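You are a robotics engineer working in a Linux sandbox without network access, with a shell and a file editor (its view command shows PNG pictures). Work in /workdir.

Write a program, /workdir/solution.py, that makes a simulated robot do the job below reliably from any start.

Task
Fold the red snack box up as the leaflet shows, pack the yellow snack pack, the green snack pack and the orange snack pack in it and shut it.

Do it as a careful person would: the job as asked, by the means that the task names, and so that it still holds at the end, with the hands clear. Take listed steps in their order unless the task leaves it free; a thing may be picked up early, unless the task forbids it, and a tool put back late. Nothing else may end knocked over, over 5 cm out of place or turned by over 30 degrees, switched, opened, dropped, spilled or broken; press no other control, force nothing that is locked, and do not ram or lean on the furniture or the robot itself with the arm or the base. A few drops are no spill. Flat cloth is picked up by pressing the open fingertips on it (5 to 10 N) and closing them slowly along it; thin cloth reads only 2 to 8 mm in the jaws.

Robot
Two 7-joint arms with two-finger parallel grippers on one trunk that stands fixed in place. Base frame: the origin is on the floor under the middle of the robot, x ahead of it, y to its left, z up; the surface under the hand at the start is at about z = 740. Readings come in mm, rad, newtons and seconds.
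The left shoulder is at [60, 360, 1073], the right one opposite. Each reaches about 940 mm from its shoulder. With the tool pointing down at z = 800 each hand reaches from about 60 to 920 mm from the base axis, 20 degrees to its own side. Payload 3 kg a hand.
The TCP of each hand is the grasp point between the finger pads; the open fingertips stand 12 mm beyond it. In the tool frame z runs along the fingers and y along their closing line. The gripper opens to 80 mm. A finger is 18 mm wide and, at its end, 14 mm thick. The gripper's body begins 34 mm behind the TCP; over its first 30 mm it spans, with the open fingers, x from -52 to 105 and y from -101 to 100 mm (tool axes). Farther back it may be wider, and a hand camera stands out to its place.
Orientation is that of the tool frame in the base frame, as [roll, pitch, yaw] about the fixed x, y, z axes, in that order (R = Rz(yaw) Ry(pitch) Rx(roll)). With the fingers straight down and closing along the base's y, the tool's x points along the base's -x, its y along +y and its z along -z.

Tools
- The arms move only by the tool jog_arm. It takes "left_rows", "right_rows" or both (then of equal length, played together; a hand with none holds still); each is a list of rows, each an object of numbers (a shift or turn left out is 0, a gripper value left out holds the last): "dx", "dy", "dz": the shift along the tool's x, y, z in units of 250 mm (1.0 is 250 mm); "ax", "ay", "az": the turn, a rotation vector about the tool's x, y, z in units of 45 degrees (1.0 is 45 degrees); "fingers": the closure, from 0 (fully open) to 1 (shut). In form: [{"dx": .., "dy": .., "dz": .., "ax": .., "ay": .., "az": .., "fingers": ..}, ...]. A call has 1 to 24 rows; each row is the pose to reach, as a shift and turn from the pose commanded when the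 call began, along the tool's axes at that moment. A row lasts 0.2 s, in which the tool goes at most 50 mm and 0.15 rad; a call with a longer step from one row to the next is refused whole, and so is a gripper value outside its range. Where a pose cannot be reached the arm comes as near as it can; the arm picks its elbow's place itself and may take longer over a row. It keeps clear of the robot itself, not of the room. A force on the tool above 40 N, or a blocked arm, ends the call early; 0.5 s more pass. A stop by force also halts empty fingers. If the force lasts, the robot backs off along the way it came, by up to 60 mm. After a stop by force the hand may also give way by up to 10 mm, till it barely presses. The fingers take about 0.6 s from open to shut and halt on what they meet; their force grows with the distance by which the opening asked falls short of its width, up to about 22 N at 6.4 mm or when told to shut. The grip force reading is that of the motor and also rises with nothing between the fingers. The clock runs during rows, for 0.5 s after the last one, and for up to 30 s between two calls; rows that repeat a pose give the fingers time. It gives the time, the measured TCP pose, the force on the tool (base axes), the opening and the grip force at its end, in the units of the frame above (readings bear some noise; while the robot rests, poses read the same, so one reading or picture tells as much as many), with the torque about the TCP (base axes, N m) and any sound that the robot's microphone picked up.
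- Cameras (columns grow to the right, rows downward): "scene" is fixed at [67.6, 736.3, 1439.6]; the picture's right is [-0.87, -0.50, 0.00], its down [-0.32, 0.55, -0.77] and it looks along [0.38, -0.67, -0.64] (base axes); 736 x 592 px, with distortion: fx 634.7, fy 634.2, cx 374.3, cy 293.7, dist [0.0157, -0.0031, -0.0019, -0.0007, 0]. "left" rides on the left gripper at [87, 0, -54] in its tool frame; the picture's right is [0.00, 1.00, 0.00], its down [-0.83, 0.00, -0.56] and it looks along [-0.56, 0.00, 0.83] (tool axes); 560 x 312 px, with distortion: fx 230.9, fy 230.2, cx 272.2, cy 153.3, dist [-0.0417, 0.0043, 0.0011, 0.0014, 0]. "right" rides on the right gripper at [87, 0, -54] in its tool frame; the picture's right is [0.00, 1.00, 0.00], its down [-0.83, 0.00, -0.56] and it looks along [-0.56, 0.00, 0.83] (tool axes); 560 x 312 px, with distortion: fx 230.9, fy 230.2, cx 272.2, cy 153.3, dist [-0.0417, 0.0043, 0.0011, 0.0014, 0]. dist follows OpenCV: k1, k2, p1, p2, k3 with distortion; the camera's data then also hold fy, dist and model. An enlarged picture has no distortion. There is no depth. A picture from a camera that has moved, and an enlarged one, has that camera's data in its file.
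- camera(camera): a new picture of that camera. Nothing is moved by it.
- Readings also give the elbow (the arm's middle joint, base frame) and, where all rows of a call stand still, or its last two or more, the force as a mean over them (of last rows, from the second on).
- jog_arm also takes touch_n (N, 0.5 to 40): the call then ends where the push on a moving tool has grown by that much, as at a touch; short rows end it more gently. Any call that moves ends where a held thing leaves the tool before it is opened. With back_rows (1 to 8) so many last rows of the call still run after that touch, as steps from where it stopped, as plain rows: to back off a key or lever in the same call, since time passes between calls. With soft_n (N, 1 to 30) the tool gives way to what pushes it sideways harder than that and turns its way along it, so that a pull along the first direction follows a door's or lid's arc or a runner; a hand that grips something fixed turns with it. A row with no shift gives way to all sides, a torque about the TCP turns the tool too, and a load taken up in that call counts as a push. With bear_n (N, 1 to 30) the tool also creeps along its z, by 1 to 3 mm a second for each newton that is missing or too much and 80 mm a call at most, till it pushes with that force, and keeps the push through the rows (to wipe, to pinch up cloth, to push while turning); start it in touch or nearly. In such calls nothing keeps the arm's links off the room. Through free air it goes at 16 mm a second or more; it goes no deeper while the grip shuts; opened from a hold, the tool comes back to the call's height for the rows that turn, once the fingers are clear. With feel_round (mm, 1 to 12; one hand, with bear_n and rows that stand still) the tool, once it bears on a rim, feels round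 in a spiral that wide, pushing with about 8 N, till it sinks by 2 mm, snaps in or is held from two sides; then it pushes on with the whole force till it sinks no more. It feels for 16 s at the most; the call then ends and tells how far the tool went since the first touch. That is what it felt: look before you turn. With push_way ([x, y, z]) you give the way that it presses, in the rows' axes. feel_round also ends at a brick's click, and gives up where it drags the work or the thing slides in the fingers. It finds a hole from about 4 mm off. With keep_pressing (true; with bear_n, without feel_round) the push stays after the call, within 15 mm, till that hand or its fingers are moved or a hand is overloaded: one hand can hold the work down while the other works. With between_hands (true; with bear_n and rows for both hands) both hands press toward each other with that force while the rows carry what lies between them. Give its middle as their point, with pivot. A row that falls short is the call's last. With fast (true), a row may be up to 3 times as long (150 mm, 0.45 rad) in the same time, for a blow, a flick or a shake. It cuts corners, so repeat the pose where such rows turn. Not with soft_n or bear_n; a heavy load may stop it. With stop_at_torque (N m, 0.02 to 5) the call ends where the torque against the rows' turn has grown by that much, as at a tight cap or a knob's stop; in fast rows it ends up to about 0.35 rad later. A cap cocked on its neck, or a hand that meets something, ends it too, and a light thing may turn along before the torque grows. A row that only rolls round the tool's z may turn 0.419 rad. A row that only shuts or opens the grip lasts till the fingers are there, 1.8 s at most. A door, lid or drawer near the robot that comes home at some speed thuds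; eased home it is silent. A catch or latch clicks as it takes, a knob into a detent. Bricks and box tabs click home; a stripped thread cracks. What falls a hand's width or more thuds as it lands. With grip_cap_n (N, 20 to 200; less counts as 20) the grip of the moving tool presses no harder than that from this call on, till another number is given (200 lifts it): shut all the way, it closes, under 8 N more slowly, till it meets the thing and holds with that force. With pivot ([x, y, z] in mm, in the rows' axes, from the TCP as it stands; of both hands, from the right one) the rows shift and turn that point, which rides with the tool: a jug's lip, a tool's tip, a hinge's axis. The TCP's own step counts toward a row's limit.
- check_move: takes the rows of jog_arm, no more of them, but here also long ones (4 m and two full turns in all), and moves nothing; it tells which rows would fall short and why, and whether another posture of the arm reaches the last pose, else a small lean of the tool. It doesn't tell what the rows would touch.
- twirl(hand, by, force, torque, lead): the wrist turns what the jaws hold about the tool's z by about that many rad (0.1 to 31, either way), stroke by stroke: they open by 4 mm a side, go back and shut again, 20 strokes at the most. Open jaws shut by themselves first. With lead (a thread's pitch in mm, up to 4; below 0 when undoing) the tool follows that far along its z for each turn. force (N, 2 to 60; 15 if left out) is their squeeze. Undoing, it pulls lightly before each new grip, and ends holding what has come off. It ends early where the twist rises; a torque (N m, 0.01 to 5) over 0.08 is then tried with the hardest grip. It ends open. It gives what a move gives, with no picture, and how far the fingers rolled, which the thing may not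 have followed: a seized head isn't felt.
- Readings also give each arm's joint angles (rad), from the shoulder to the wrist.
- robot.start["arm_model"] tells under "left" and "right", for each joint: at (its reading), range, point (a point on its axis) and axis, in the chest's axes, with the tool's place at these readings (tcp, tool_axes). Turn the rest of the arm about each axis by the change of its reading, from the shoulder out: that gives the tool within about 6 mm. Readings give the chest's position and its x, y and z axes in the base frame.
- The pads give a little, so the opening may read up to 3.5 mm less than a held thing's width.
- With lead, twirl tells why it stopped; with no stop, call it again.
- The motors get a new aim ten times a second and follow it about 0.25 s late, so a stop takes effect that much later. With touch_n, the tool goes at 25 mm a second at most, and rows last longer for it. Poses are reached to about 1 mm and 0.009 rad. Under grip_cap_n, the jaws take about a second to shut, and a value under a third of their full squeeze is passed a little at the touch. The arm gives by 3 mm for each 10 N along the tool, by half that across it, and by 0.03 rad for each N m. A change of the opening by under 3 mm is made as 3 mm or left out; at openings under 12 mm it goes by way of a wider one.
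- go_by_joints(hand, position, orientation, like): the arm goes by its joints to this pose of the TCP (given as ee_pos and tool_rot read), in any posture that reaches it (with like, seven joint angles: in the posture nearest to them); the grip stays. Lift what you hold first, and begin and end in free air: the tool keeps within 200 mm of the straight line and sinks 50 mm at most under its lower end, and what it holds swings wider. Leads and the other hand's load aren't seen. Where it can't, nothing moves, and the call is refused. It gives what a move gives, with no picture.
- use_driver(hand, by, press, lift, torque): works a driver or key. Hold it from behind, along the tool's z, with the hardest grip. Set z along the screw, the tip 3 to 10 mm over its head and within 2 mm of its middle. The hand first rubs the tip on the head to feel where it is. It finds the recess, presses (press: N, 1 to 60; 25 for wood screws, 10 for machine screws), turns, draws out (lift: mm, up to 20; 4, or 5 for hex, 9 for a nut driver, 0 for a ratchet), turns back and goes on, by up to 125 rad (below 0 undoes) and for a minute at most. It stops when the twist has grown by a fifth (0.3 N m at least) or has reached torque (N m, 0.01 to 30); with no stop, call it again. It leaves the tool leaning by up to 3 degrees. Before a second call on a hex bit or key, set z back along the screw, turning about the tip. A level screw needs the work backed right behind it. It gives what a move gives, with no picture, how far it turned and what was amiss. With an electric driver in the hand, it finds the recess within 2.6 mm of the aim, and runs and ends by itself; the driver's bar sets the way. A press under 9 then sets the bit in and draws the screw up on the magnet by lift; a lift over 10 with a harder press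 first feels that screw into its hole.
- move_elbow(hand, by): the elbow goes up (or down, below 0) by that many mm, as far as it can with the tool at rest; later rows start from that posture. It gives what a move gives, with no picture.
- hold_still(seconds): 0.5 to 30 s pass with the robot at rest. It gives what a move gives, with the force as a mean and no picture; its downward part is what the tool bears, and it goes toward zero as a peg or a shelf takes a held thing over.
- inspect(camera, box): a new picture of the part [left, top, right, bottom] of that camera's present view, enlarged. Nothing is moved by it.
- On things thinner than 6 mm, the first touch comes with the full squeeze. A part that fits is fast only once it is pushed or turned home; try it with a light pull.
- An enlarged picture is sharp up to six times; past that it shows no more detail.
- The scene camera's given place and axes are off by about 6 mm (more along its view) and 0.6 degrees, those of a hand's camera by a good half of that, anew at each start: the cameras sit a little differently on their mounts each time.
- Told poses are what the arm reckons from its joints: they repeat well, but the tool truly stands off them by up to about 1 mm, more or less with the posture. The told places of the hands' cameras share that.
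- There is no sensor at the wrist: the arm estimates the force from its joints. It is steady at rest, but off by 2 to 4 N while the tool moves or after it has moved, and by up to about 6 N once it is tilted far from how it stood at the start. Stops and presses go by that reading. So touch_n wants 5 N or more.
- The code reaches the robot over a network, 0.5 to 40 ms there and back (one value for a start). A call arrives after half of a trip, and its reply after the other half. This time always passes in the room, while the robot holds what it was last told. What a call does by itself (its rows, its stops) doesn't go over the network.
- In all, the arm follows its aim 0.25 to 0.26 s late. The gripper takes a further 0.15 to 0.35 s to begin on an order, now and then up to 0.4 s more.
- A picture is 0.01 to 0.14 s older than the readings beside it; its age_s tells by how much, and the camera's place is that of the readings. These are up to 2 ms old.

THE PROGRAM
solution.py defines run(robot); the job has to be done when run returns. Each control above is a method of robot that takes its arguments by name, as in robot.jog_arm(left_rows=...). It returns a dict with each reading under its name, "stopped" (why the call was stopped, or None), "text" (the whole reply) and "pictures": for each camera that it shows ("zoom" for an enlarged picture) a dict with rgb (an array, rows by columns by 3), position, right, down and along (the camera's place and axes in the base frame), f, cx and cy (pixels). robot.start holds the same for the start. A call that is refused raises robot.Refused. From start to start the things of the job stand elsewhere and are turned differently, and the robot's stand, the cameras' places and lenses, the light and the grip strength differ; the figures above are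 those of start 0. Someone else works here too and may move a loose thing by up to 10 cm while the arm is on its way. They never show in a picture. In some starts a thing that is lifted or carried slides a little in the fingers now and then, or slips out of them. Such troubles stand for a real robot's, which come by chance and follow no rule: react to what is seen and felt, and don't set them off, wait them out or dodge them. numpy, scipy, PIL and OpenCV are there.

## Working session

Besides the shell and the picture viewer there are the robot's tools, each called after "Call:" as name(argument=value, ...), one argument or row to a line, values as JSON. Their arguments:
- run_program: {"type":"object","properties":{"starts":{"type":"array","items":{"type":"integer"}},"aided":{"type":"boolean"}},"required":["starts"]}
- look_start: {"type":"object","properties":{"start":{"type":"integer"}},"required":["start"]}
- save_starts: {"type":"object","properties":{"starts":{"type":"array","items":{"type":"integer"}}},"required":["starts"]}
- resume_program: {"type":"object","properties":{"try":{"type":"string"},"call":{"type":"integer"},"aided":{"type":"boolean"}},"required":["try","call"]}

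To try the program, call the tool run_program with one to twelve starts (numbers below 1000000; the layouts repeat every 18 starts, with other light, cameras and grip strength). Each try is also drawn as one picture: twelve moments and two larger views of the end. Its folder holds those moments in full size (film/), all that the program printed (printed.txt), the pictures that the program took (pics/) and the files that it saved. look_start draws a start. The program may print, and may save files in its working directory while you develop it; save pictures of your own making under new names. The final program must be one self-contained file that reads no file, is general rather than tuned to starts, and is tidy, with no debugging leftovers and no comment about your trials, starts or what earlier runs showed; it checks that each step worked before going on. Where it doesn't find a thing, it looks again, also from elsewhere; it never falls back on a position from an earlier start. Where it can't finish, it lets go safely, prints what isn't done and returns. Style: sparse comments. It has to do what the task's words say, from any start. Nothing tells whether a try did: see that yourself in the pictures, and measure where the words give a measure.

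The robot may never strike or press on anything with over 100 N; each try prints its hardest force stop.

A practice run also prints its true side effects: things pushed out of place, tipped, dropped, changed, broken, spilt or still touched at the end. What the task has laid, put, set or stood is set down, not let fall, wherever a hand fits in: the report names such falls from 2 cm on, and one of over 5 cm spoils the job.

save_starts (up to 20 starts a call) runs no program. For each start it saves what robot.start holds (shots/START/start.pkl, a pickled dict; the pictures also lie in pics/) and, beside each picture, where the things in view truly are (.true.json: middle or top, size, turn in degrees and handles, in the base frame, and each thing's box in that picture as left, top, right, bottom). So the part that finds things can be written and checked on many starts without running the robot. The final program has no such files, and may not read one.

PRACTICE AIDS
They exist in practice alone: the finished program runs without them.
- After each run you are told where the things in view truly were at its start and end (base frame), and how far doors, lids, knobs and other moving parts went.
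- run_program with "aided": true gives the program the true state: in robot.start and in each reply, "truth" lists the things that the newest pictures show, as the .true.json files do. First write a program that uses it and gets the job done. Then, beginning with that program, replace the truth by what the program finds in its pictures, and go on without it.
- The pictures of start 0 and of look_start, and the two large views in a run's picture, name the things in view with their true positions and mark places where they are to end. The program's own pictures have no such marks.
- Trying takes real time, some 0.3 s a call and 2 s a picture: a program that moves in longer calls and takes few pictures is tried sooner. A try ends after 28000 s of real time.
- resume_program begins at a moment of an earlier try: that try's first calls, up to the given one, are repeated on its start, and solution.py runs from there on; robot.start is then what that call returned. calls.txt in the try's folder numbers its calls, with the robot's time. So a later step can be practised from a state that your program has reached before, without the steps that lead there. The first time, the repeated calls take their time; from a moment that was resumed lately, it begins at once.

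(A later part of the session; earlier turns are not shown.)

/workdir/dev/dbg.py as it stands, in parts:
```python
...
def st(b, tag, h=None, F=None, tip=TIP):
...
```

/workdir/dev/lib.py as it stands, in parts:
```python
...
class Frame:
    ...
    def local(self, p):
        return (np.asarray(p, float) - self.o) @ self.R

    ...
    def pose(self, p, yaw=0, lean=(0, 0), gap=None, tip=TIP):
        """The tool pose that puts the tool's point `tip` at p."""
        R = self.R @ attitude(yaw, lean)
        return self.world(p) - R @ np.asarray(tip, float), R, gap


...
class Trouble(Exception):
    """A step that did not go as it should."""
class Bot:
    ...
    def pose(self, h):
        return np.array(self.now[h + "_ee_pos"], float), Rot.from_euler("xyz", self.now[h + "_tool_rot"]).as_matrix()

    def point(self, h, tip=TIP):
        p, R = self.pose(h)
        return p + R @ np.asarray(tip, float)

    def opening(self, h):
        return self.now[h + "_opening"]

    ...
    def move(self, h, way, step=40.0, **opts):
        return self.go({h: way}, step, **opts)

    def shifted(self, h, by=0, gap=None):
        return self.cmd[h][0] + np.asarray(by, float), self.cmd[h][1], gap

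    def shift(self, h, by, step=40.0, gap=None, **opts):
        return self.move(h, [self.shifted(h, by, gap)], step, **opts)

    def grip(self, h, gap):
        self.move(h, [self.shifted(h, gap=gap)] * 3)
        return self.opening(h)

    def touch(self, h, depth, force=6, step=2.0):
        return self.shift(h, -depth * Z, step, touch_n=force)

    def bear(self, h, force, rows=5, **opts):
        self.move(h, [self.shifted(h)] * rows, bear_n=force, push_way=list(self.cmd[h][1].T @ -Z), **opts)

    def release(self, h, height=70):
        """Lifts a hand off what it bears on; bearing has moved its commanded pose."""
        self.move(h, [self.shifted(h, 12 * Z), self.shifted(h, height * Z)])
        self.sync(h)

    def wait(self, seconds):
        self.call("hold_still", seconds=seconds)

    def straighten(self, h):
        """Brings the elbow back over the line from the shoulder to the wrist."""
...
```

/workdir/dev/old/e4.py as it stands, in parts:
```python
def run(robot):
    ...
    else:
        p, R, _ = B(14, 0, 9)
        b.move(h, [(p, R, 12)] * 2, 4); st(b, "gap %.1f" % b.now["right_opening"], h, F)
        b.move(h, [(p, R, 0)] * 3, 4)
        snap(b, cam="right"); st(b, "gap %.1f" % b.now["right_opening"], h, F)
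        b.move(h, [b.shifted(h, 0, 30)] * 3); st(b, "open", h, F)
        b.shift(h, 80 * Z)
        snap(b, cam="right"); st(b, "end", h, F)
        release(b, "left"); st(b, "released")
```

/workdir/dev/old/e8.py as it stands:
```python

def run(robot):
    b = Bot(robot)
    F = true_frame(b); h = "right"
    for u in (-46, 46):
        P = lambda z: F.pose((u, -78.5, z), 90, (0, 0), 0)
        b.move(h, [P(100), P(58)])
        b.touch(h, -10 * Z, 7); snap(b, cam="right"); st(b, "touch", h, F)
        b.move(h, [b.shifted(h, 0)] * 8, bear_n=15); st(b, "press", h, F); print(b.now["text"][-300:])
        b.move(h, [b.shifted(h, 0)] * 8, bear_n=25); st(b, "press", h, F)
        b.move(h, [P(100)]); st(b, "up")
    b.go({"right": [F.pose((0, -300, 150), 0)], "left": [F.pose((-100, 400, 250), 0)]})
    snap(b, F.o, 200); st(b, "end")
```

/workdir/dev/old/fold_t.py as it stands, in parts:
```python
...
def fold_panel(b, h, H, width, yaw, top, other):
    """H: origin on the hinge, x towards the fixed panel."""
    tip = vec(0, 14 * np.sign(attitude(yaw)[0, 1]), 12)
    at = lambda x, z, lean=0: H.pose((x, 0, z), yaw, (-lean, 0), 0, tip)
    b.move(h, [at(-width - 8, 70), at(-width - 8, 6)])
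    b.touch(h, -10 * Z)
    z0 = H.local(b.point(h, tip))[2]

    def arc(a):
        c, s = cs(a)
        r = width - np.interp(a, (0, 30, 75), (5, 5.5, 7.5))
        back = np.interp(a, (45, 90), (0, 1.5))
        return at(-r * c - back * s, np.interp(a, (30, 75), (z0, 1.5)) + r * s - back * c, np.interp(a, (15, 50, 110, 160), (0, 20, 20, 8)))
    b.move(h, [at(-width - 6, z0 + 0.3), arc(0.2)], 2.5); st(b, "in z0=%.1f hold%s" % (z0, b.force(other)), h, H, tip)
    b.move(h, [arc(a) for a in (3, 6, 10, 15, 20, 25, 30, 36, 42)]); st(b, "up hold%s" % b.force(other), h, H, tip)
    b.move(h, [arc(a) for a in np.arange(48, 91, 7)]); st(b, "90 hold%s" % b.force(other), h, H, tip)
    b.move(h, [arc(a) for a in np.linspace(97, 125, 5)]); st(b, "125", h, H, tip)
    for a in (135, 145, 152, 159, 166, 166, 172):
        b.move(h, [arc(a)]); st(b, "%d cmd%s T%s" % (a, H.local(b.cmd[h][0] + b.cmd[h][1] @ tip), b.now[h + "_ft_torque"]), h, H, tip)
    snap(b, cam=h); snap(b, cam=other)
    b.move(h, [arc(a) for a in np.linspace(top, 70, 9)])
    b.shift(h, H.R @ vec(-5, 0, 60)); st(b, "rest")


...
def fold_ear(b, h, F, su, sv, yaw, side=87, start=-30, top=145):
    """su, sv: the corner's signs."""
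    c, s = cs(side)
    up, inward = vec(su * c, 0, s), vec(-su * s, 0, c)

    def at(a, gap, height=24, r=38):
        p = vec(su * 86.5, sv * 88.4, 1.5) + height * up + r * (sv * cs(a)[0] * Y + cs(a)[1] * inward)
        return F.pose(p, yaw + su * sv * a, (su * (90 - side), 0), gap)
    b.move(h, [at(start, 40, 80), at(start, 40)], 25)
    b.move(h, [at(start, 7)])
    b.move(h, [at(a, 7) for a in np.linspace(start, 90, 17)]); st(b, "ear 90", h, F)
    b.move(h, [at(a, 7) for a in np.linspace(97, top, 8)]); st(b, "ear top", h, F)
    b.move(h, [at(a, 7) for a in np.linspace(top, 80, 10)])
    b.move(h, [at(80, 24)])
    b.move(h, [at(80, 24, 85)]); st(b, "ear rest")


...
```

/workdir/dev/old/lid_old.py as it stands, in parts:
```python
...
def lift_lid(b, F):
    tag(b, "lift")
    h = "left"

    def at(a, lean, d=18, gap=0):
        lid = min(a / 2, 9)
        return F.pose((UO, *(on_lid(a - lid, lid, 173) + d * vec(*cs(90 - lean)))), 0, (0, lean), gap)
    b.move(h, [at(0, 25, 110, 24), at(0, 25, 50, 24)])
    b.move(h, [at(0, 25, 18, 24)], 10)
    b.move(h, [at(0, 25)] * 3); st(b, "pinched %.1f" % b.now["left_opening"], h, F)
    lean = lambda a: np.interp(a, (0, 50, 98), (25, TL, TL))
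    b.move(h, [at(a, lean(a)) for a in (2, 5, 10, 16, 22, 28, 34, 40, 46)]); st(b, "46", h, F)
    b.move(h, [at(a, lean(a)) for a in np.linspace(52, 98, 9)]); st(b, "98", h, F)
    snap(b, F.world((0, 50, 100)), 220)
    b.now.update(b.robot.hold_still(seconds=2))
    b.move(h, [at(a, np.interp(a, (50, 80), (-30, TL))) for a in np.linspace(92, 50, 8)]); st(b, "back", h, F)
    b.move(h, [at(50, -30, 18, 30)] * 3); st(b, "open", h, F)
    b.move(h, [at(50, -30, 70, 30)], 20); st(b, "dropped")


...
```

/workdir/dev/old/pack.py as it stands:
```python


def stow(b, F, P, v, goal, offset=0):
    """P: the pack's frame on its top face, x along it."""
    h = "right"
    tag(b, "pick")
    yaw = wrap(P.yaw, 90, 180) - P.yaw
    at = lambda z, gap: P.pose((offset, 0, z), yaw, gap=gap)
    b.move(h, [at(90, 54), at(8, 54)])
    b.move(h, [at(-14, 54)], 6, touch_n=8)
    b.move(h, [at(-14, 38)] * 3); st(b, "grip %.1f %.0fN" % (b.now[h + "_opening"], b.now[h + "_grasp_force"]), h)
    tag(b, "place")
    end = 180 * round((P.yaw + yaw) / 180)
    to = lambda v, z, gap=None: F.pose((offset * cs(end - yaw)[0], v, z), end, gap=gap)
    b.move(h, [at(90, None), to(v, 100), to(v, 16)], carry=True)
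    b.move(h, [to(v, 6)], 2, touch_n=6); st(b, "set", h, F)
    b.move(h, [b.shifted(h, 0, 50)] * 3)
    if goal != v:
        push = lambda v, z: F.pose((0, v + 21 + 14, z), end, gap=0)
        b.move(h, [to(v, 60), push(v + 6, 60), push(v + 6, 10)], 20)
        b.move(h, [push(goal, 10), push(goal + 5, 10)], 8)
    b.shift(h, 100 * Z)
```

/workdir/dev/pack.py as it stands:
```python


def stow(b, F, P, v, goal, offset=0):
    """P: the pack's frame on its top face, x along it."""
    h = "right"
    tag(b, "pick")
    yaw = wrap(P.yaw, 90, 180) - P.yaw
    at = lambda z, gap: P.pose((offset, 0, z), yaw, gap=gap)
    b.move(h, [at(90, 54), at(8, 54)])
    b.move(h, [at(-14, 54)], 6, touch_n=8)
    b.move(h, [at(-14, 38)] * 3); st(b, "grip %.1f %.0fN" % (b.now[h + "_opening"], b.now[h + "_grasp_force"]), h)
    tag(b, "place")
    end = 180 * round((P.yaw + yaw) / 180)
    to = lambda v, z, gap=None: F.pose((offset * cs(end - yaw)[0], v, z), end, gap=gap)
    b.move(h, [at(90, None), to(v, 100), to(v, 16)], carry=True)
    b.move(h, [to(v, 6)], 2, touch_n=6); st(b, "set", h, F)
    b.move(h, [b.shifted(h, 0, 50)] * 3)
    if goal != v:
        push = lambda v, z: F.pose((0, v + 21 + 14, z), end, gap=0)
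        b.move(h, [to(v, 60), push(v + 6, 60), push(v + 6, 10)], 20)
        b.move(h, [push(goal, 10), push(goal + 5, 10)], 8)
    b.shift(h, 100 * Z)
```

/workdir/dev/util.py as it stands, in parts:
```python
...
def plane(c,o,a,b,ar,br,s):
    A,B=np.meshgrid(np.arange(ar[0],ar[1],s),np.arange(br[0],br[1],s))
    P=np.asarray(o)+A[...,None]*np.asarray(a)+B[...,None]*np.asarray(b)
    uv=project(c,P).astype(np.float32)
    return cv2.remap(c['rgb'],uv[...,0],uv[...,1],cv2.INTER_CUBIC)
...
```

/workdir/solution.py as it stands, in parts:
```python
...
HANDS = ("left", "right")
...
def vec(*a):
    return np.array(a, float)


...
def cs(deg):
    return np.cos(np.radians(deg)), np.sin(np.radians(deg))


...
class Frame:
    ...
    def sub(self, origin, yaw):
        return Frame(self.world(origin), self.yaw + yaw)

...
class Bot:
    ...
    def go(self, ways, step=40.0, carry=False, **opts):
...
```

```bash
cd /workdir/dev && cp fold.py old/fold6.py && cp lid.py old/lid6.py && cp pack.py old/pack6.py && cat > fold.py <<'E'


# ---------------------------------------------------------------- folding

CORNER = vec(-9, -14, 12)


def land(b, h, pose, above=60):
    """Sets the fingertips on the card."""
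    p, R, gap = pose
    b.move(h, [(p + above * Z, R, gap), (p + 7 * Z, R, gap)])
    if not b.touch(h, 16, 7, 3):
        raise Trouble("no card under the fingers")


def hold(b, h, pose, force=22, above=60):
    land(b, h, pose, above)
    b.bear(h, force, keep_pressing=True)


def drag_blank(b, way):
    """Draws the blank along the frames in `way`; returns the height of the board."""
    b.move("left", [way[0].pose((0, 0, 120), gap=80)])
    land(b, "left", way[0].pose((0, 0, 3), gap=80))
    level = b.point("left")[2] - 3; st(b, "landed %.1f" % level, "left")
    b.bear("left", 15)
    b.move("left", [G.pose((0, 0, b.cmd["left"][0][2] - 12 - G.o[2])) for G in way], 10, bear_n=15); st(b, "dragged", "left")
    b.release("left")
    return level


def fold_panel(b, h, H, width, top, side=0):
    """Folds a panel to `top` and lets it spring back. H lies on its hinge, with x away from the panel."""
    spin = 90 if top > 130 else 0

    def at(x, z, a=0):
        return H.pose((x, 9, z), 90 - spin * np.interp(a, (55, 115), (0, 1)), (-np.interp(a, (22, 50), (0, 20)), side), 0, CORNER)

    def arc(a):
        c, s = cs(a)
        back = np.interp(a, (20, 45, 70, 90, 130), (-4, -2, 1.5, 1.5, 0))
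        m, n = cs(np.interp(a, (22, 50, 70, 180), (90, 70, 70, 180)))
        return at(-width * c + 9 * m - back * n, max(floor + 2, 1.5 + width * s - 9 * n - back * m), a)

    b.move(h, [at(-width - 8, 70), at(-width - 8, 6)])
    b.touch(h, 10)
    floor = H.local(b.point(h, CORNER))[2]
    # Friction lifts the edge; it stays high enough for the finger to get under it.
    b.move(h, [at(-width - 6, floor + 0.3), at(5 - width, floor + 0.3)], 2.5); st(b, "in z0=%.1f" % floor, h, H, CORNER)
    b.move(h, [at((5 - width) * cs(a)[0], floor + (width - 5) * cs(a)[1]) for a in (3, 6, 10, 15, 20, 26, 32, 38, 44, 50, 56)]); st(b, "up", h, H, CORNER)
    b.move(h, [at(-width - 8, 0.75 * width), at(-width - 8, floor + 2)], 12); st(b, "out")
    b.move(h, [arc(a) for a in range(18, 56, 5)], 5); st(b, "53", h, H, CORNER)
    b.move(h, [arc(a) for a in np.linspace(58, top, 20)]); st(b, "top", h, H, CORNER)
    b.wait(3 if spin else 2); st(b, "held", h, H, CORNER)
    if spin:
        b.move(h, [arc(a) for a in np.linspace(top, 115, 5)] + [at(-14, 42, 115), at(-20, 100, 115)], 12); st(b, "rest")
    else:
        b.move(h, [arc(a) for a in np.linspace(top, 70, 6)] + [at(-36, 30, 70), at(-50, 70, 70)], 12); st(b, "rest")


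def fold_lengthwise(b, F, su, v, hinge, width, top=168):
    """Stands up a side or a wing, while the other hand holds the card down across from it."""
    if su < 0:
        holder, h, held = "left", "right", lambda z: F.pose((hinge - 37, v, z), -180, (20, 0), 80)
        b.go({holder: [held(110)], h: [F.pose((-hinge - width - 30, v - 60, 110), 90, gap=0)]})
    else:
        holder, h, held = "right", "left", lambda z: F.pose((41 - hinge, v, z), 0, (-15, 0), 80)
        b.move(h, [F.pose((140, v + 30, 110), -90, gap=0)])
        b.move(holder, [held(110)])
    hold(b, holder, held(5))
    fold_panel(b, h, F.sub((su * hinge, v, 0), 90 + su * 90), width, top)
    b.release(holder)


def fold_ear(b, h, F, su, sv, side):
    """Turns the ear at the corner su, sv inwards between the finger pads; `side` is its wall's angle."""
    c, s = cs(side)
    up, inward = vec(su * c, 0, s), vec(-su * s, 0, c)

    def at(a, gap, height=24):
        r = np.interp(a, (60, 120), (40, 52 if sv < 0 else 49))
        p = vec(su * 86.5, sv * 88.4, 1.5) + height * up + r * (sv * cs(a)[0] * Y + cs(a)[1] * inward)
        return F.pose(p, -sv * 90 + su * sv * a, (su * (90 - side), 0), gap)

    start, top = -30, 160
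    b.move(h, [at(start, 40, 80), at(start, 40)], 25)
    b.move(h, [at(start, 6)])
    b.move(h, [at(a, 6) for a in np.linspace(start, top, 27)]); st(b, "ear top", h, F)
    b.wait(4); st(b, "held", h, F)
    b.move(h, [at(a, 6) for a in np.linspace(top, 100, 10)])
    b.move(h, [at(100, 36)])
    b.move(h, [at(100, 36, 85)]); st(b, "ear rest")


def fold_ears(b, F, sv, corners):
    if sv < 0:
        holder, h, held = "left", "right", lambda z: F.pose((0, 200, z), -90, (0, 15), 80)
    else:
        holder, h, held = "right", "left", lambda z: F.pose((0, -170, z), 90, (0, -15), 80)
    b.go({holder: [held(110)], h: [F.pose((-100, sv * 130, 110), -sv * 90, gap=34)]})
    hold(b, holder, held(3), 20)
    for su in corners:
        fold_ear(b, h, F, su, sv, 88)
    if sv > 0:
        for su in END:
            at = lambda u, z: F.pose((su * u, 10, z), -90, (su * 15, 0), 0, (0, -14 * su, 10))
            b.move(h, [at(106, 90), at(106, 38), at(86, 38)], 15); st(b, "nudge", h, F)
            b.move(h, [at(106, 38), at(106, 90)], 25); st(b, "nudged")
    b.release(holder)


def fold_front(b, F):
    """Lifts the front wall, rolls the inner wall over the ears and presses its tabs home."""
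    h, u = "right", -12

    def outer(v, z, lean=0, gap=0):
        return F.pose((u, v, z), 0, (0, lean), gap, (0, gap / 2 + 14, 12))

    def arc(a, gap=0):
        r = np.interp(a, (0, 20, 30, 40, 50, 60, 75), (98.7, 99.5, 99.5, 98, 94, 90, 88))
        return outer(-91.3 - r * cs(a)[0], floor + r * cs(a)[1], -min(30, a), gap)

    b.go({"left": [F.pose((15, 130, 150), -180, gap=80)], h: [F.pose((0, -215, 110), gap=0)]})
    hold(b, "left", F.pose((15, 128, 3), -180, gap=80), above=80)
    b.move(h, [outer(-202, 70), outer(-202, 6)])
    b.touch(h, 12)
    floor = F.local(b.point(h))[2]
    b.move(h, [outer(-200, floor + 0.3), outer(-190, floor + 0.1)], 2.5); st(b, "in z0=%.1f" % floor, h, F)
    b.move(h, [arc(a) for a in (2, 4, 7, 10, 14, 18)]); st(b, "18", h, F)
    b.move(h, [arc(a) for a in (22, 26, 30, 35, 40, 45, 50, 55)]); st(b, "55", h, F)
    b.move(h, [b.shifted(h, gap=60)] * 2)
    b.move(h, [arc(a, 60) for a in (72, 78, 84, 90)]); st(b, "90", h, F)
    for v, z, gap in ((-78, 85, 60), (-66, 78, 60), (-60, 70, 50), (-55, 64, 43), (-49, 60, 38)):
        b.move(h, [outer(v, z, -30, gap)], 7); st(b, "roll", h, F)
    for z, lean, gap in ((30, 27, 38), (26, 22, 38), (20, 14, 34), (14, 8, 26)):
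        b.move(h, [F.pose((u, -92.8, z), 0, (0, -lean), gap, (0, -gap / 2, 12))], 4); st(b, "down", h, F)
    b.move(h, [F.pose((u, -80, 9), gap=26)] * 2, 3)
    for _ in range(6):
        b.move(h, [F.pose((u, -94 + max(b.opening(h) - 6, 9) / 2, 9.5), gap=0)] * 5); st(b, "pinch %.1f" % b.opening(h), h, F)
        if b.opening(h) < 9.8:
            b.bear(h, 22, 10); st(b, "palm", h, F)
            break
    b.grip(h, 30)
    b.release(h, 80)
    b.release("left", 100); st(b, "released")


def seat_front(b, F):
    h = "right"
    for u in (-46, 46):
        b.move(h, [F.pose((u, -78.5, z), 90, gap=0) for z in (100, 58)])
        b.touch(h, 10, 7)
        b.bear(h, 15, 8); st(b, "seat", h, F)
        b.release(h, 50)


def crease_flap(b, F, top=130):
    held = lambda z: F.pose((0, 172, z), 90, (0, -10), 50, (9, 0, 12))
    b.go({"left": [F.pose((20, 420, 120), 0, (12, 0), 0)], "right": [F.pose((0, 120, 130), 90, (0, -10), 50)]})
    hold(b, "right", held(3), above=90)
    fold_panel(b, "left", F.sub((1, 313.8, 0), -90), 39.2, top, 12)
    b.release("right", 110)


def pinch_front(b, F, u=0):
    at = lambda z: F.pose((u, -88, z), gap=22)
    b.move("right", [at(110), at(60)])
    b.move("right", [at(26)], 15)
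    if not 5 < b.grip("right", 0) < 13:
        raise Trouble("the front wall isn't between the fingers")


def free_front(b):
    b.grip("right", 20)
    b.shift("right", 40 * Z)


def draw_tray(b, F, G):
    pinch_front(b, F); st(b, "pinched %.1f" % b.opening("right"), "right", F)
    b.move("right", [G.pose((0, -88, 26.3))], 15)
    free_front(b); st(b, "drawn")
E
cat > lid.py <<'E'


# ---------------------------------------------------------------- shutting

LID_U = 43


def on_lid(wall, lid, s, out=0.0):
    """(v, z) of the point s along the lid from its hinge and `out` off its middle plane."""
    c, n = cs(wall + lid)
    return vec(91.8, 1.5) + 49 * vec(*cs(wall)) + s * vec(c, n) + out * vec(n, -c)


def bend(a):
    """The back wall's and the lid's angles when the lid is pushed up to a."""
    wall = min(90, a - min(a / 2, 9))
    return wall, a - wall


def lid_finger(F, a, off=0.0):
    """The left hand, open, with its rear finger under the end of the lid, which is raised by a."""
    lean = np.interp(a, (15, 25, 60, 112, 135, 155, 180), (55, 62, 62, 62, 66, 53, 24))
    s = np.interp(a, (55, 100), (158, 146))
    if lean > 180 - a:
        return F.pose((LID_U, *on_lid(*bend(a), s - 14, 1.5)), 0, (0, lean), 80, (0, 54, 12))
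    p = on_lid(*bend(a), 174.5, 1.5) - (174.5 - s) * vec(*cs(max(a, 90 - lean))) + off * vec(*cs(-lean))
    return F.pose((LID_U, *p), 0, (0, lean), 80, (0, 40, 12))


def raise_lid(b, F):
    """The right hand lifts the lid by a wing; the left takes it over and creases the back wall."""
    def wing(a, height=22, gap=0):
        return F.pose((-81.5, *on_lid(*bend(a), 95, -height)), 90, (0, -12 - a), gap)

    b.go({"right": [wing(0, 110, 22)], "left": [F.pose((LID_U, 400, 110), 0, (0, 30), 80)]})
    for h in HANDS:
        b.straighten(h)
    b.move("right", [wing(0, 50, 22)])
    b.move("right", [wing(0, 22, 22)], 10)
    b.grip("right", 0); st(b, "pinched %.1f" % b.opening("right"), "right", F)
    b.move("right", [wing(a) for a in np.linspace(1, 15, 7)]); st(b, "lifted", "right", F)
    p, R, gap = lid_finger(F, 15, 7)
    b.move("left", [(p + F.R @ vec(0, 40, 10), R, gap), (p, R, gap)], 25)
    b.move("left", [lid_finger(F, 15.3)], 3); st(b, "under", "left", F, (0, 40, 12))
    b.grip("right", 20)
    b.move("right", [wing(15, 80, 20)], 25); st(b, "let go")
    pinch_front(b, F, -35); st(b, "anchored")
    b.move("left", [lid_finger(F, a) for a in np.linspace(17, 60, 15)]); st(b, "60", "left", F, (0, 40, 12))
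    b.move("left", [lid_finger(F, a) for a in np.linspace(64, 112, 15)]); st(b, "112", "left", F, (0, 40, 12))
    b.wait(3)
    b.move("left", [lid_finger(F, a) for a in np.linspace(108, 62, 12)]); st(b, "62", "left", F, (0, 40, 12))
    free_front(b); st(b, "free")


def straddle(F, lid, back=0.0, wall=True):
    """The left hand with its front finger on the lid and its rear one behind the back wall."""
    e = 90 - lid
    depth = (on_lid(90, lid, 0, 1.5) - (93.3, 38)) @ vec(*cs(e))[::-1]
    tilt = np.degrees(np.arcsin(depth / 80))
    p = vec(93.3, 38) + 80 * vec(-cs(e + tilt)[0], cs(e + tilt)[1]) + back * vec(cs(e)[0], -cs(e)[1])
    return F.pose((LID_U, *p), 0, (0, e + (tilt if wall else -2)), 80, (0, -40, 12))


def close_lid(b, F):
    """The left hand brings the lid down; the right keeps the box from sliding, then steers the flap in."""
    def guide(v, z, lean=20):
        return F.pose((0, v, z), 90, (0, -lean), 80, (-9, 0, 12))

    def slide(k):
        return F.pose((LID_U, *on_lid(90, 45 + 17 * k, 132 - 72 * k, 1.5)), 0, (0, 66 - 38 * k), 80, (0, 54, 12))

    b.move("right", [guide(-110, 90), guide(-104, 47, 42)])
    b.move("right", [guide(-93.5, 47, 42)], 5); st(b, "stop", "right", F, (-9, 0, 12))
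    b.move("left", [lid_finger(F, a) for a in np.linspace(66, 112, 12)]); st(b, "112", "left", F, (0, 54, 12))
    b.move("left", [lid_finger(F, a) for a in np.linspace(115, 135, 7)]); st(b, "135", "left", F, (0, 54, 12))
    b.move("left", [slide(k) for k in np.linspace(0.1, 1, 10)]); st(b, "slid", "left", F, (0, 54, 12))
    b.move("left", [straddle(F, 62, -78, False), straddle(F, 66, 12, False)], 10); st(b, "slid 2", "left", F, (0, -40, 12))
    b.move("left", [straddle(F, 67, 12), straddle(F, 68)], 4); st(b, "straddle", "left", F, (0, -40, 12))
    b.move("right", [guide(-112, 52, 42), guide(-112, 90), guide(-100, 90)], 20)
    b.move("right", [guide(-88, 89), guide(-72, 84)], 3); st(b, "flap in", "right", F, (-9, 0, 12))
    for angles in (range(69, 77), range(77, 84)):
        b.go({"left": [straddle(F, a) for a in angles],
              "right": [guide(np.interp(a, (68, 76, 79, 83), (-72, -75, -75, -78)), np.interp(a, (68, 76), (84, 61))) for a in angles]}); st(b, "tuck", "right", F, (-9, 0, 12))
    b.move("right", [guide(-100, 63), guide(-130, 110)], 15); st(b, "away")
    b.move("left", [straddle(F, a) for a in range(84, 94)]); st(b, "home", "left", F, (0, -40, 12))
    b.shift("left", F.R @ vec(0, 1, 8), 2); st(b, "8 up")
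    b.shift("left", F.R @ vec(0, 10, 25), 4); st(b, "33 up")
    b.shift("left", F.R @ vec(0, 120, 100)); st(b, "left off")
E
sed -n 1,200p old/e8.py | head -0; ls old; grep -l "bear_n=22" old/*.py
```

```text
dbg.py
e1.py
e10.py
e11.py
e12.py
e2.py
e3.py
e4.py
e5.py
e6.py
e7.py
e8.py
e9.py
fold.py
fold6.py
fold_t.py
k2.py
k3.py
k4.py
k5.py
k6.py
k7.py
lib.py
lid.py
lid6.py
lid_old.py
pack.py
pack6.py
```

```bash
cd /workdir && ls runs/036*/ runs/035*/; cat runs/035*/printed.txt | head -30; cat runs/036*/printed.txt | head -20; cat runs/050*/printed.txt | cut -c1-170 | head -50
```

```text
runs/035_start4/:
calls.txt
film
film.png
pics
printed.txt
solution.py

runs/036_start4/:
calls.txt
film
film.png
pics
printed.txt
solution.py
low gap 26.6 grip 2 t=219 [-12.4 -80.8   8.3] F[-1.3 -0.3  4.3] box 464,84,753 y-2 t0 nS=90 fS=90 nFE=90 nBE=89 fBE=89 FW=89 WT=97 IW=62
pinch gap 20.0 grip 18 t=221 [-12.4 -83.5   8.3] F[-2.7  1.6  3.3] box 464,84,753 y-2 t0 nS=90 fS=90 nFE=90 nBE=89 fBE=89 FW=90 WT=79 IW=87
pinch gap 9.2 grip 21 t=223 [-12.3 -89.2   8.4] F[-0.3 -1.9  5.8] box 465,84,753 y-2 t0 nS=90 fS=90 nFE=90 nBE=89 fBE=89 FW=90 WT=72 IW=108
press t: 225.9
left_ee_pos: [484.3, 210.4, 767.1]
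left_t gap 9.2 grip 21 t=226 [-12.4 -88.8   7.5] F[-4.9 -7.6 23.1] box 465,84,753 y-2 t0 nS=90 fS=90 nFE=90 nBE=89 fBE=89 FW=90 WT=80 IW=101
open gap 30.3 grip 0 t=228 [-12.6 -89.    7.7] F[-0.5  1.2  0.6] box 465,84,753 y-2 t0 nS=90 fS=90 nFE=90 nBE=89 fBE=89 FW=90 WT=80 IW=99
up gap 30.3 grip 0 t=229 [-13.3 -87.2  89. ] F[-0.6 -1.  -1.4] box 465,84,753 y-2 t0 nS=90 nFE=90 nBE=89 fBE=89 FW=90 WT=80 IW=99
end t=237 box 465,84,753 y-2 t0 nS=90 fS=90 nFE=90 nBE=89 FW=90 WT=80 IW=99
touch t=242 [-45.4 -77.8  53.2] F[-0.4 -0.5  0.2] box 465,83,754 y-2 t0 nS=90 fS=90 nBE=89 fBE=89 FW=90 WT=80 IW=98
press t=244 [-45.  -76.9  50. ] F[-2.2 -1.2 13.6] box 465,83,753 y-2 t0 nS=90 fS=90 nBE=89 fBE=89 FW=90 WT=92 IW=87
_grasp_force: 14.6
right_joint angles: [0.653, 0.379, 0.134, 2.342, -0.124, 0.426, -0.646]
right_elbow: [206.1, -233.9, 1336.0]
right joints allow a turn about the tool's z of: [3.491, -3.665]
chest position: [-0.3, -0.1, 1073.0]
chest axes: [[1.0, 0.0, 0.0002], [0.0, 1.0, 0.0], [-0.0002, 0.0, 1.0]]
press t=246 [-45.  -76.8  49.7] F[-5.5 -4.1 23.7] box 465,83,753 y-2 t0 nS=90 fS=90 nBE=89 fBE=89 FW=90 WT=94 IW=85
   ! t=246.9 right off by [ -0.3  -0.9 -13.7] F [-0.6 -1.  -0.7]
up t=247 box 464,82,753 y-2 t0 nS=90 fS=90 nBE=89 fBE=89 FW=89 WT=94 IW=85
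   ! t=248.6 stopped in row 5 (right hand): the force on the tool passed its limit at 65 N (the readings are from after the stop); the commanded pose is now the measured one
touch t=250 [ 46.  -78.5  52. ] F[0.8 0.  1.2] box 464,83,753 y-2 t0 nS=90 fS=90 nBE=89 fBE=89 FW=90 WT=94 IW=85
press t=252 [ 46.2 -77.8  51.8] F[-4.  -1.8 15.1] box 464,83,754 y-2 t0 nS=90 fS=90 nBE=89 fBE=89 FW=90 WT=94 IW=85
: [0.552, 0.504, 0.127, 2.103, -0.119, 0.545, -0.773]
right_elbow: [246.0, -234.2, 1310.0]
right joints allow a turn about the tool's z of: [3.491, -3.491]
chest position: [-0.5, -0.1, 1073.0]
chest axes: [[1.0, 0.0, 0.0004], [0.0, 1.0, 0.0], [-0.0004, 0.0, 1.0]]
stops so far: 1, the hardest at 65 N
   elbow t=404 right swing -20 at [  82. -192. 1352.]
in z0=0.4 hold[-6.2 -6.  21.8] t=419 [-39.2   9.1   0.6] F[-1.9 13.3  2.5] box 428,-80,753 y0 t0 nS=90 fS=90 nBE=89 fBE=89 IW=86 nW=92 fW=94
up hold[-5.3 -6.1 21.1] t=422 [-23.1   9.3  31.2] F[-1.3 11.8  6.7] box 428,-80,753 y0 t0 FL=51
out t=424 box 428,-80,753 y0 t0 FL=22
53 hold[-5.5 -6.2 21.4] t=426 [-20.7   8.8  24. ] F[ 0.5  0.9 -4.6] box 428,-80,753 y0 t0 FL=55
top T[0.03, -0.27, 0.07] t=431 [18.6  8.7 25.3] F[-3.1  0.9  4.7] box 428,-80,753 y0 t0 FL=129
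rest t=436 box 428,-79,753 y0 t0 FL=72
pinched 3.0 t=445 [-82.1 235.8  23.4] F[-0.3 -0.1  0. ] box 428,-79,753 y0 t0 nW=90
   elbow t=447 right swing 13 at [ 238. -213. 1304.]
lifted t=447 [-82.3 225.9  53.3] F[-0.4  2.1 -2.2] box 428,-80,754 y0 t0 BW=7 LID=8
under t=450 [ 42.6 296.1  43.2] F[-1.3  0.7 -2.5] box 428,-80,754 y0 t0 
let go t=453 box 428,-81,754 y0 t0 WT=93
anchored t=459 box 428,-79,754 y0 t0 
60 t=463 [ 41.8 203.  174.7] F[-1.4  0.9 -2.7] box 428,-79,754 y0 t0 BW=47 LID=13
112 t=466 [ 41.4  38.6 186. ] F[-1.   2.7 -1.1] box 428,-79,753 y0 t0 BW=90 LID=22
62 t=473 [ 42.  196.1 177.9] F[-2.7 -0.2 -1.2] box 428,-79,754 y0 t0 FW=90 BW=53 LID=10
free t=475 box 428,-79,753 y0 t0 
stop t=480 [ -0.3 -93.8  45.2] F[-0.5 -0.2  1. ] box 428,-79,753 y0 t0  bw~53
112 t=483 [ 41.5  45.7 174.2] F[-3.1  4.1 -0.2] box 428,-80,753 y0 t0 BW=90 LID=21
   elbow t=485 left swing 22 at [ 270.  355. 1323.]
135 t=485 [ 41.5  -0.1 144.4] F[-0.5  1.9 -0.8] box 428,-80,753 y-1 t0 LID=44
slid t=487 [41.8 39.8 80.1] F[-1.5 -1.2 -0.1] box 428,-79,753 y-1 t0 LID=62
slid 2 t=490 [41.9 36.9 77. ] F[-0.8 -0.3  0. ] box 428,-79,753 y-1 t0 LID=66
straddle t=492 [42.1 25.3 79.9] F[-0.1  1.9 -0.1] box 428,-80,753 y-1 t0 
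flap in t=496 [ -0.1 -71.6  82.9] F[-1.5 -2.9 -0.7] box 428,-80,753 y-1 t0 nFE=90 FL=110
76 t=498 [ -0.2 -75.6  59.8] F[-0.4 -2.3  0.6] box 429,-80,753 y-1 t0 LID=76 FL=108
   elbow t=500 left swing 2 at [ 232.  236. 1322.]
83 t=500 [  0.1 -78.6  59.6] F[-0.6 -3.2 -0.8] box 429,-79,753 y0 t0 BW=89 LID=84 FL=103
away t=502 box 429,-80,753 y0 t0 FL=94
94 t=504 [42.2 13.9 49. ] F[-1.1 -1.2  4. ] box 429,-80,753 y-1 t0 LID=93 FL=87
8 up t=506 box 429,-80,753 y-1 t0 
33 up t=508 box 429,-80,753 y-1 t0 
left off t=510 box 429,-80,753 y-1 t0  bw~88
wait t=526 box 429,-80,753 y-1 t0  bw~88
wait t=541 box 429,-80,753 y-1 t0  bw~88
end t=546 box 429,-80,753 y-1 t0 nS=90 fS=90 nFE=90 fBE=90 FW=89 WT=92 IW=87 LID=94 nW=90 fW=94 FL=86 bw~88
```

```bash
cd /workdir && sed -n '/^def run/,$p' runs/035*/solution.py | head -40; sed -n '/^def run/,$p' runs/038*/solution.py | head -40; grep -n "def fold_pair" -A16 runs/039*/solution.py | head -40; grep -n "^right_\(open\|grasp\)" -r runs/038*/printed.txt | head -3
```

```text
def run(robot):
    b = Bot(robot)
    F = true_frame(b); h = "right"; U = -12
    P = lambda v, z, g: F.pose((U, v, z), 0, (0, 0), g)
    def rep(tag):
        st(b, "%s gap %.1f grip %.0f" % (tag, b.now["right_opening"], b.now["right_grasp_force"]), h, F)
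    b.move(h, [P(-80, 9, 26)] * 2, 3); rep("low")
    for k in range(6):
        b.move(h, [P(-94 + max(b.now["right_opening"] - 6, 9) / 2, 9.5, 0)] * 5, 3); rep("pinch")
        if b.now["right_opening"] < 9.8: break
    b.move(h, [b.shifted(h, 0)] * 10, bear_n=22); rep("press " + b.now["text"][:50].replace("\\n", " "))
    snap(b, cam="right")
    b.move(h, [b.shifted(h, 0, 30)] * 3); rep("open")
    b.move(h, [b.shifted(h, 90 * Z, 30)]); rep("up")
    release(b, "left")
    b.go({"right": [F.pose((0, -300, 150), 0)], "left": [F.pose((-100, 400, 250), 0)]})
    snap(b, F.o, 200); st(b, "end")
def run(robot):
    b = Bot(robot)
    F = true_frame(b); T = truth(b)
    b.move("left", [ROOM.pose((470, 420, 1000), 0)])
    for n, v, goal in (("yellow", -34, -34), ("green", 26, 0), ("orange", 60, 44)):
        t = T[n]
        stow(b, F, Frame(vec(*t["centre"]) + 10 * Z, t["yaw"]), v, goal)
    snap(b, cam="right"); T = truth(b); print([(F.local(T[n]["centre"]), T[n]["yaw"]) for n in ("yellow", "green", "orange")]); F = true_frame(b)
    G = Frame((495 - 70, -80, 752), 0)
    pinch_front(b, F); carry_box(b, G); free_front(b); b.shift("right", 60 * Z); snap(b); st(b, "dragged")
    fold_pair(b, G, 205, 82, 39)
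    crease_flap(b, G)
    b.go({"right": [G.pose((0, -150, 150), 0)], "left": [G.pose((20, 450, 200), 0)]})
    snap(b, G.world((0, 150, 0)), 250); st(b, "end")
318:def fold_pair(b, F, v, hinge, width):
319-    tag(b, "go near")
320-    b.go({"left": [F.pose((hinge - 37, v, 110), -180, (20, 0), 80)], "right": [F.pose((-hinge - width - 30, v - 60, 110), 90, gap=0)]})
321-    hold(b, "left", F.pose((hinge - 37, v, 5), -180, (20, 0), 80), 22)
322-    tag(b, "near")
323-    fold_panel(b, "right", F.sub((-hinge, v, 0), 0), width, 168, "left")
324-    tag(b, "go far")
325-    release(b, "left")
326-    b.go({"left": [F.pose((120, v + 30, 100), -180, (20, 0), 0), F.pose((140, v + 30, 100), -90)], "right": [F.pose((41 - hinge, v, 100), 0, (-15, 0), 80)]})
327-    hold(b, "right", F.pose((41 - hinge, v, 4.5), 0, (-15, 0), 80), 22)
328-    tag(b, "far")
329-    fold_panel(b, "left", F.sub((hinge, v, 0), 180), width, 168, "right")
330-    release(b, "right")
331-
332-
333-def fold_ear(b, h, F, su, sv, yaw, side=88, start=-30, top=160):
334-    """su, sv: the corner's signs."""
```

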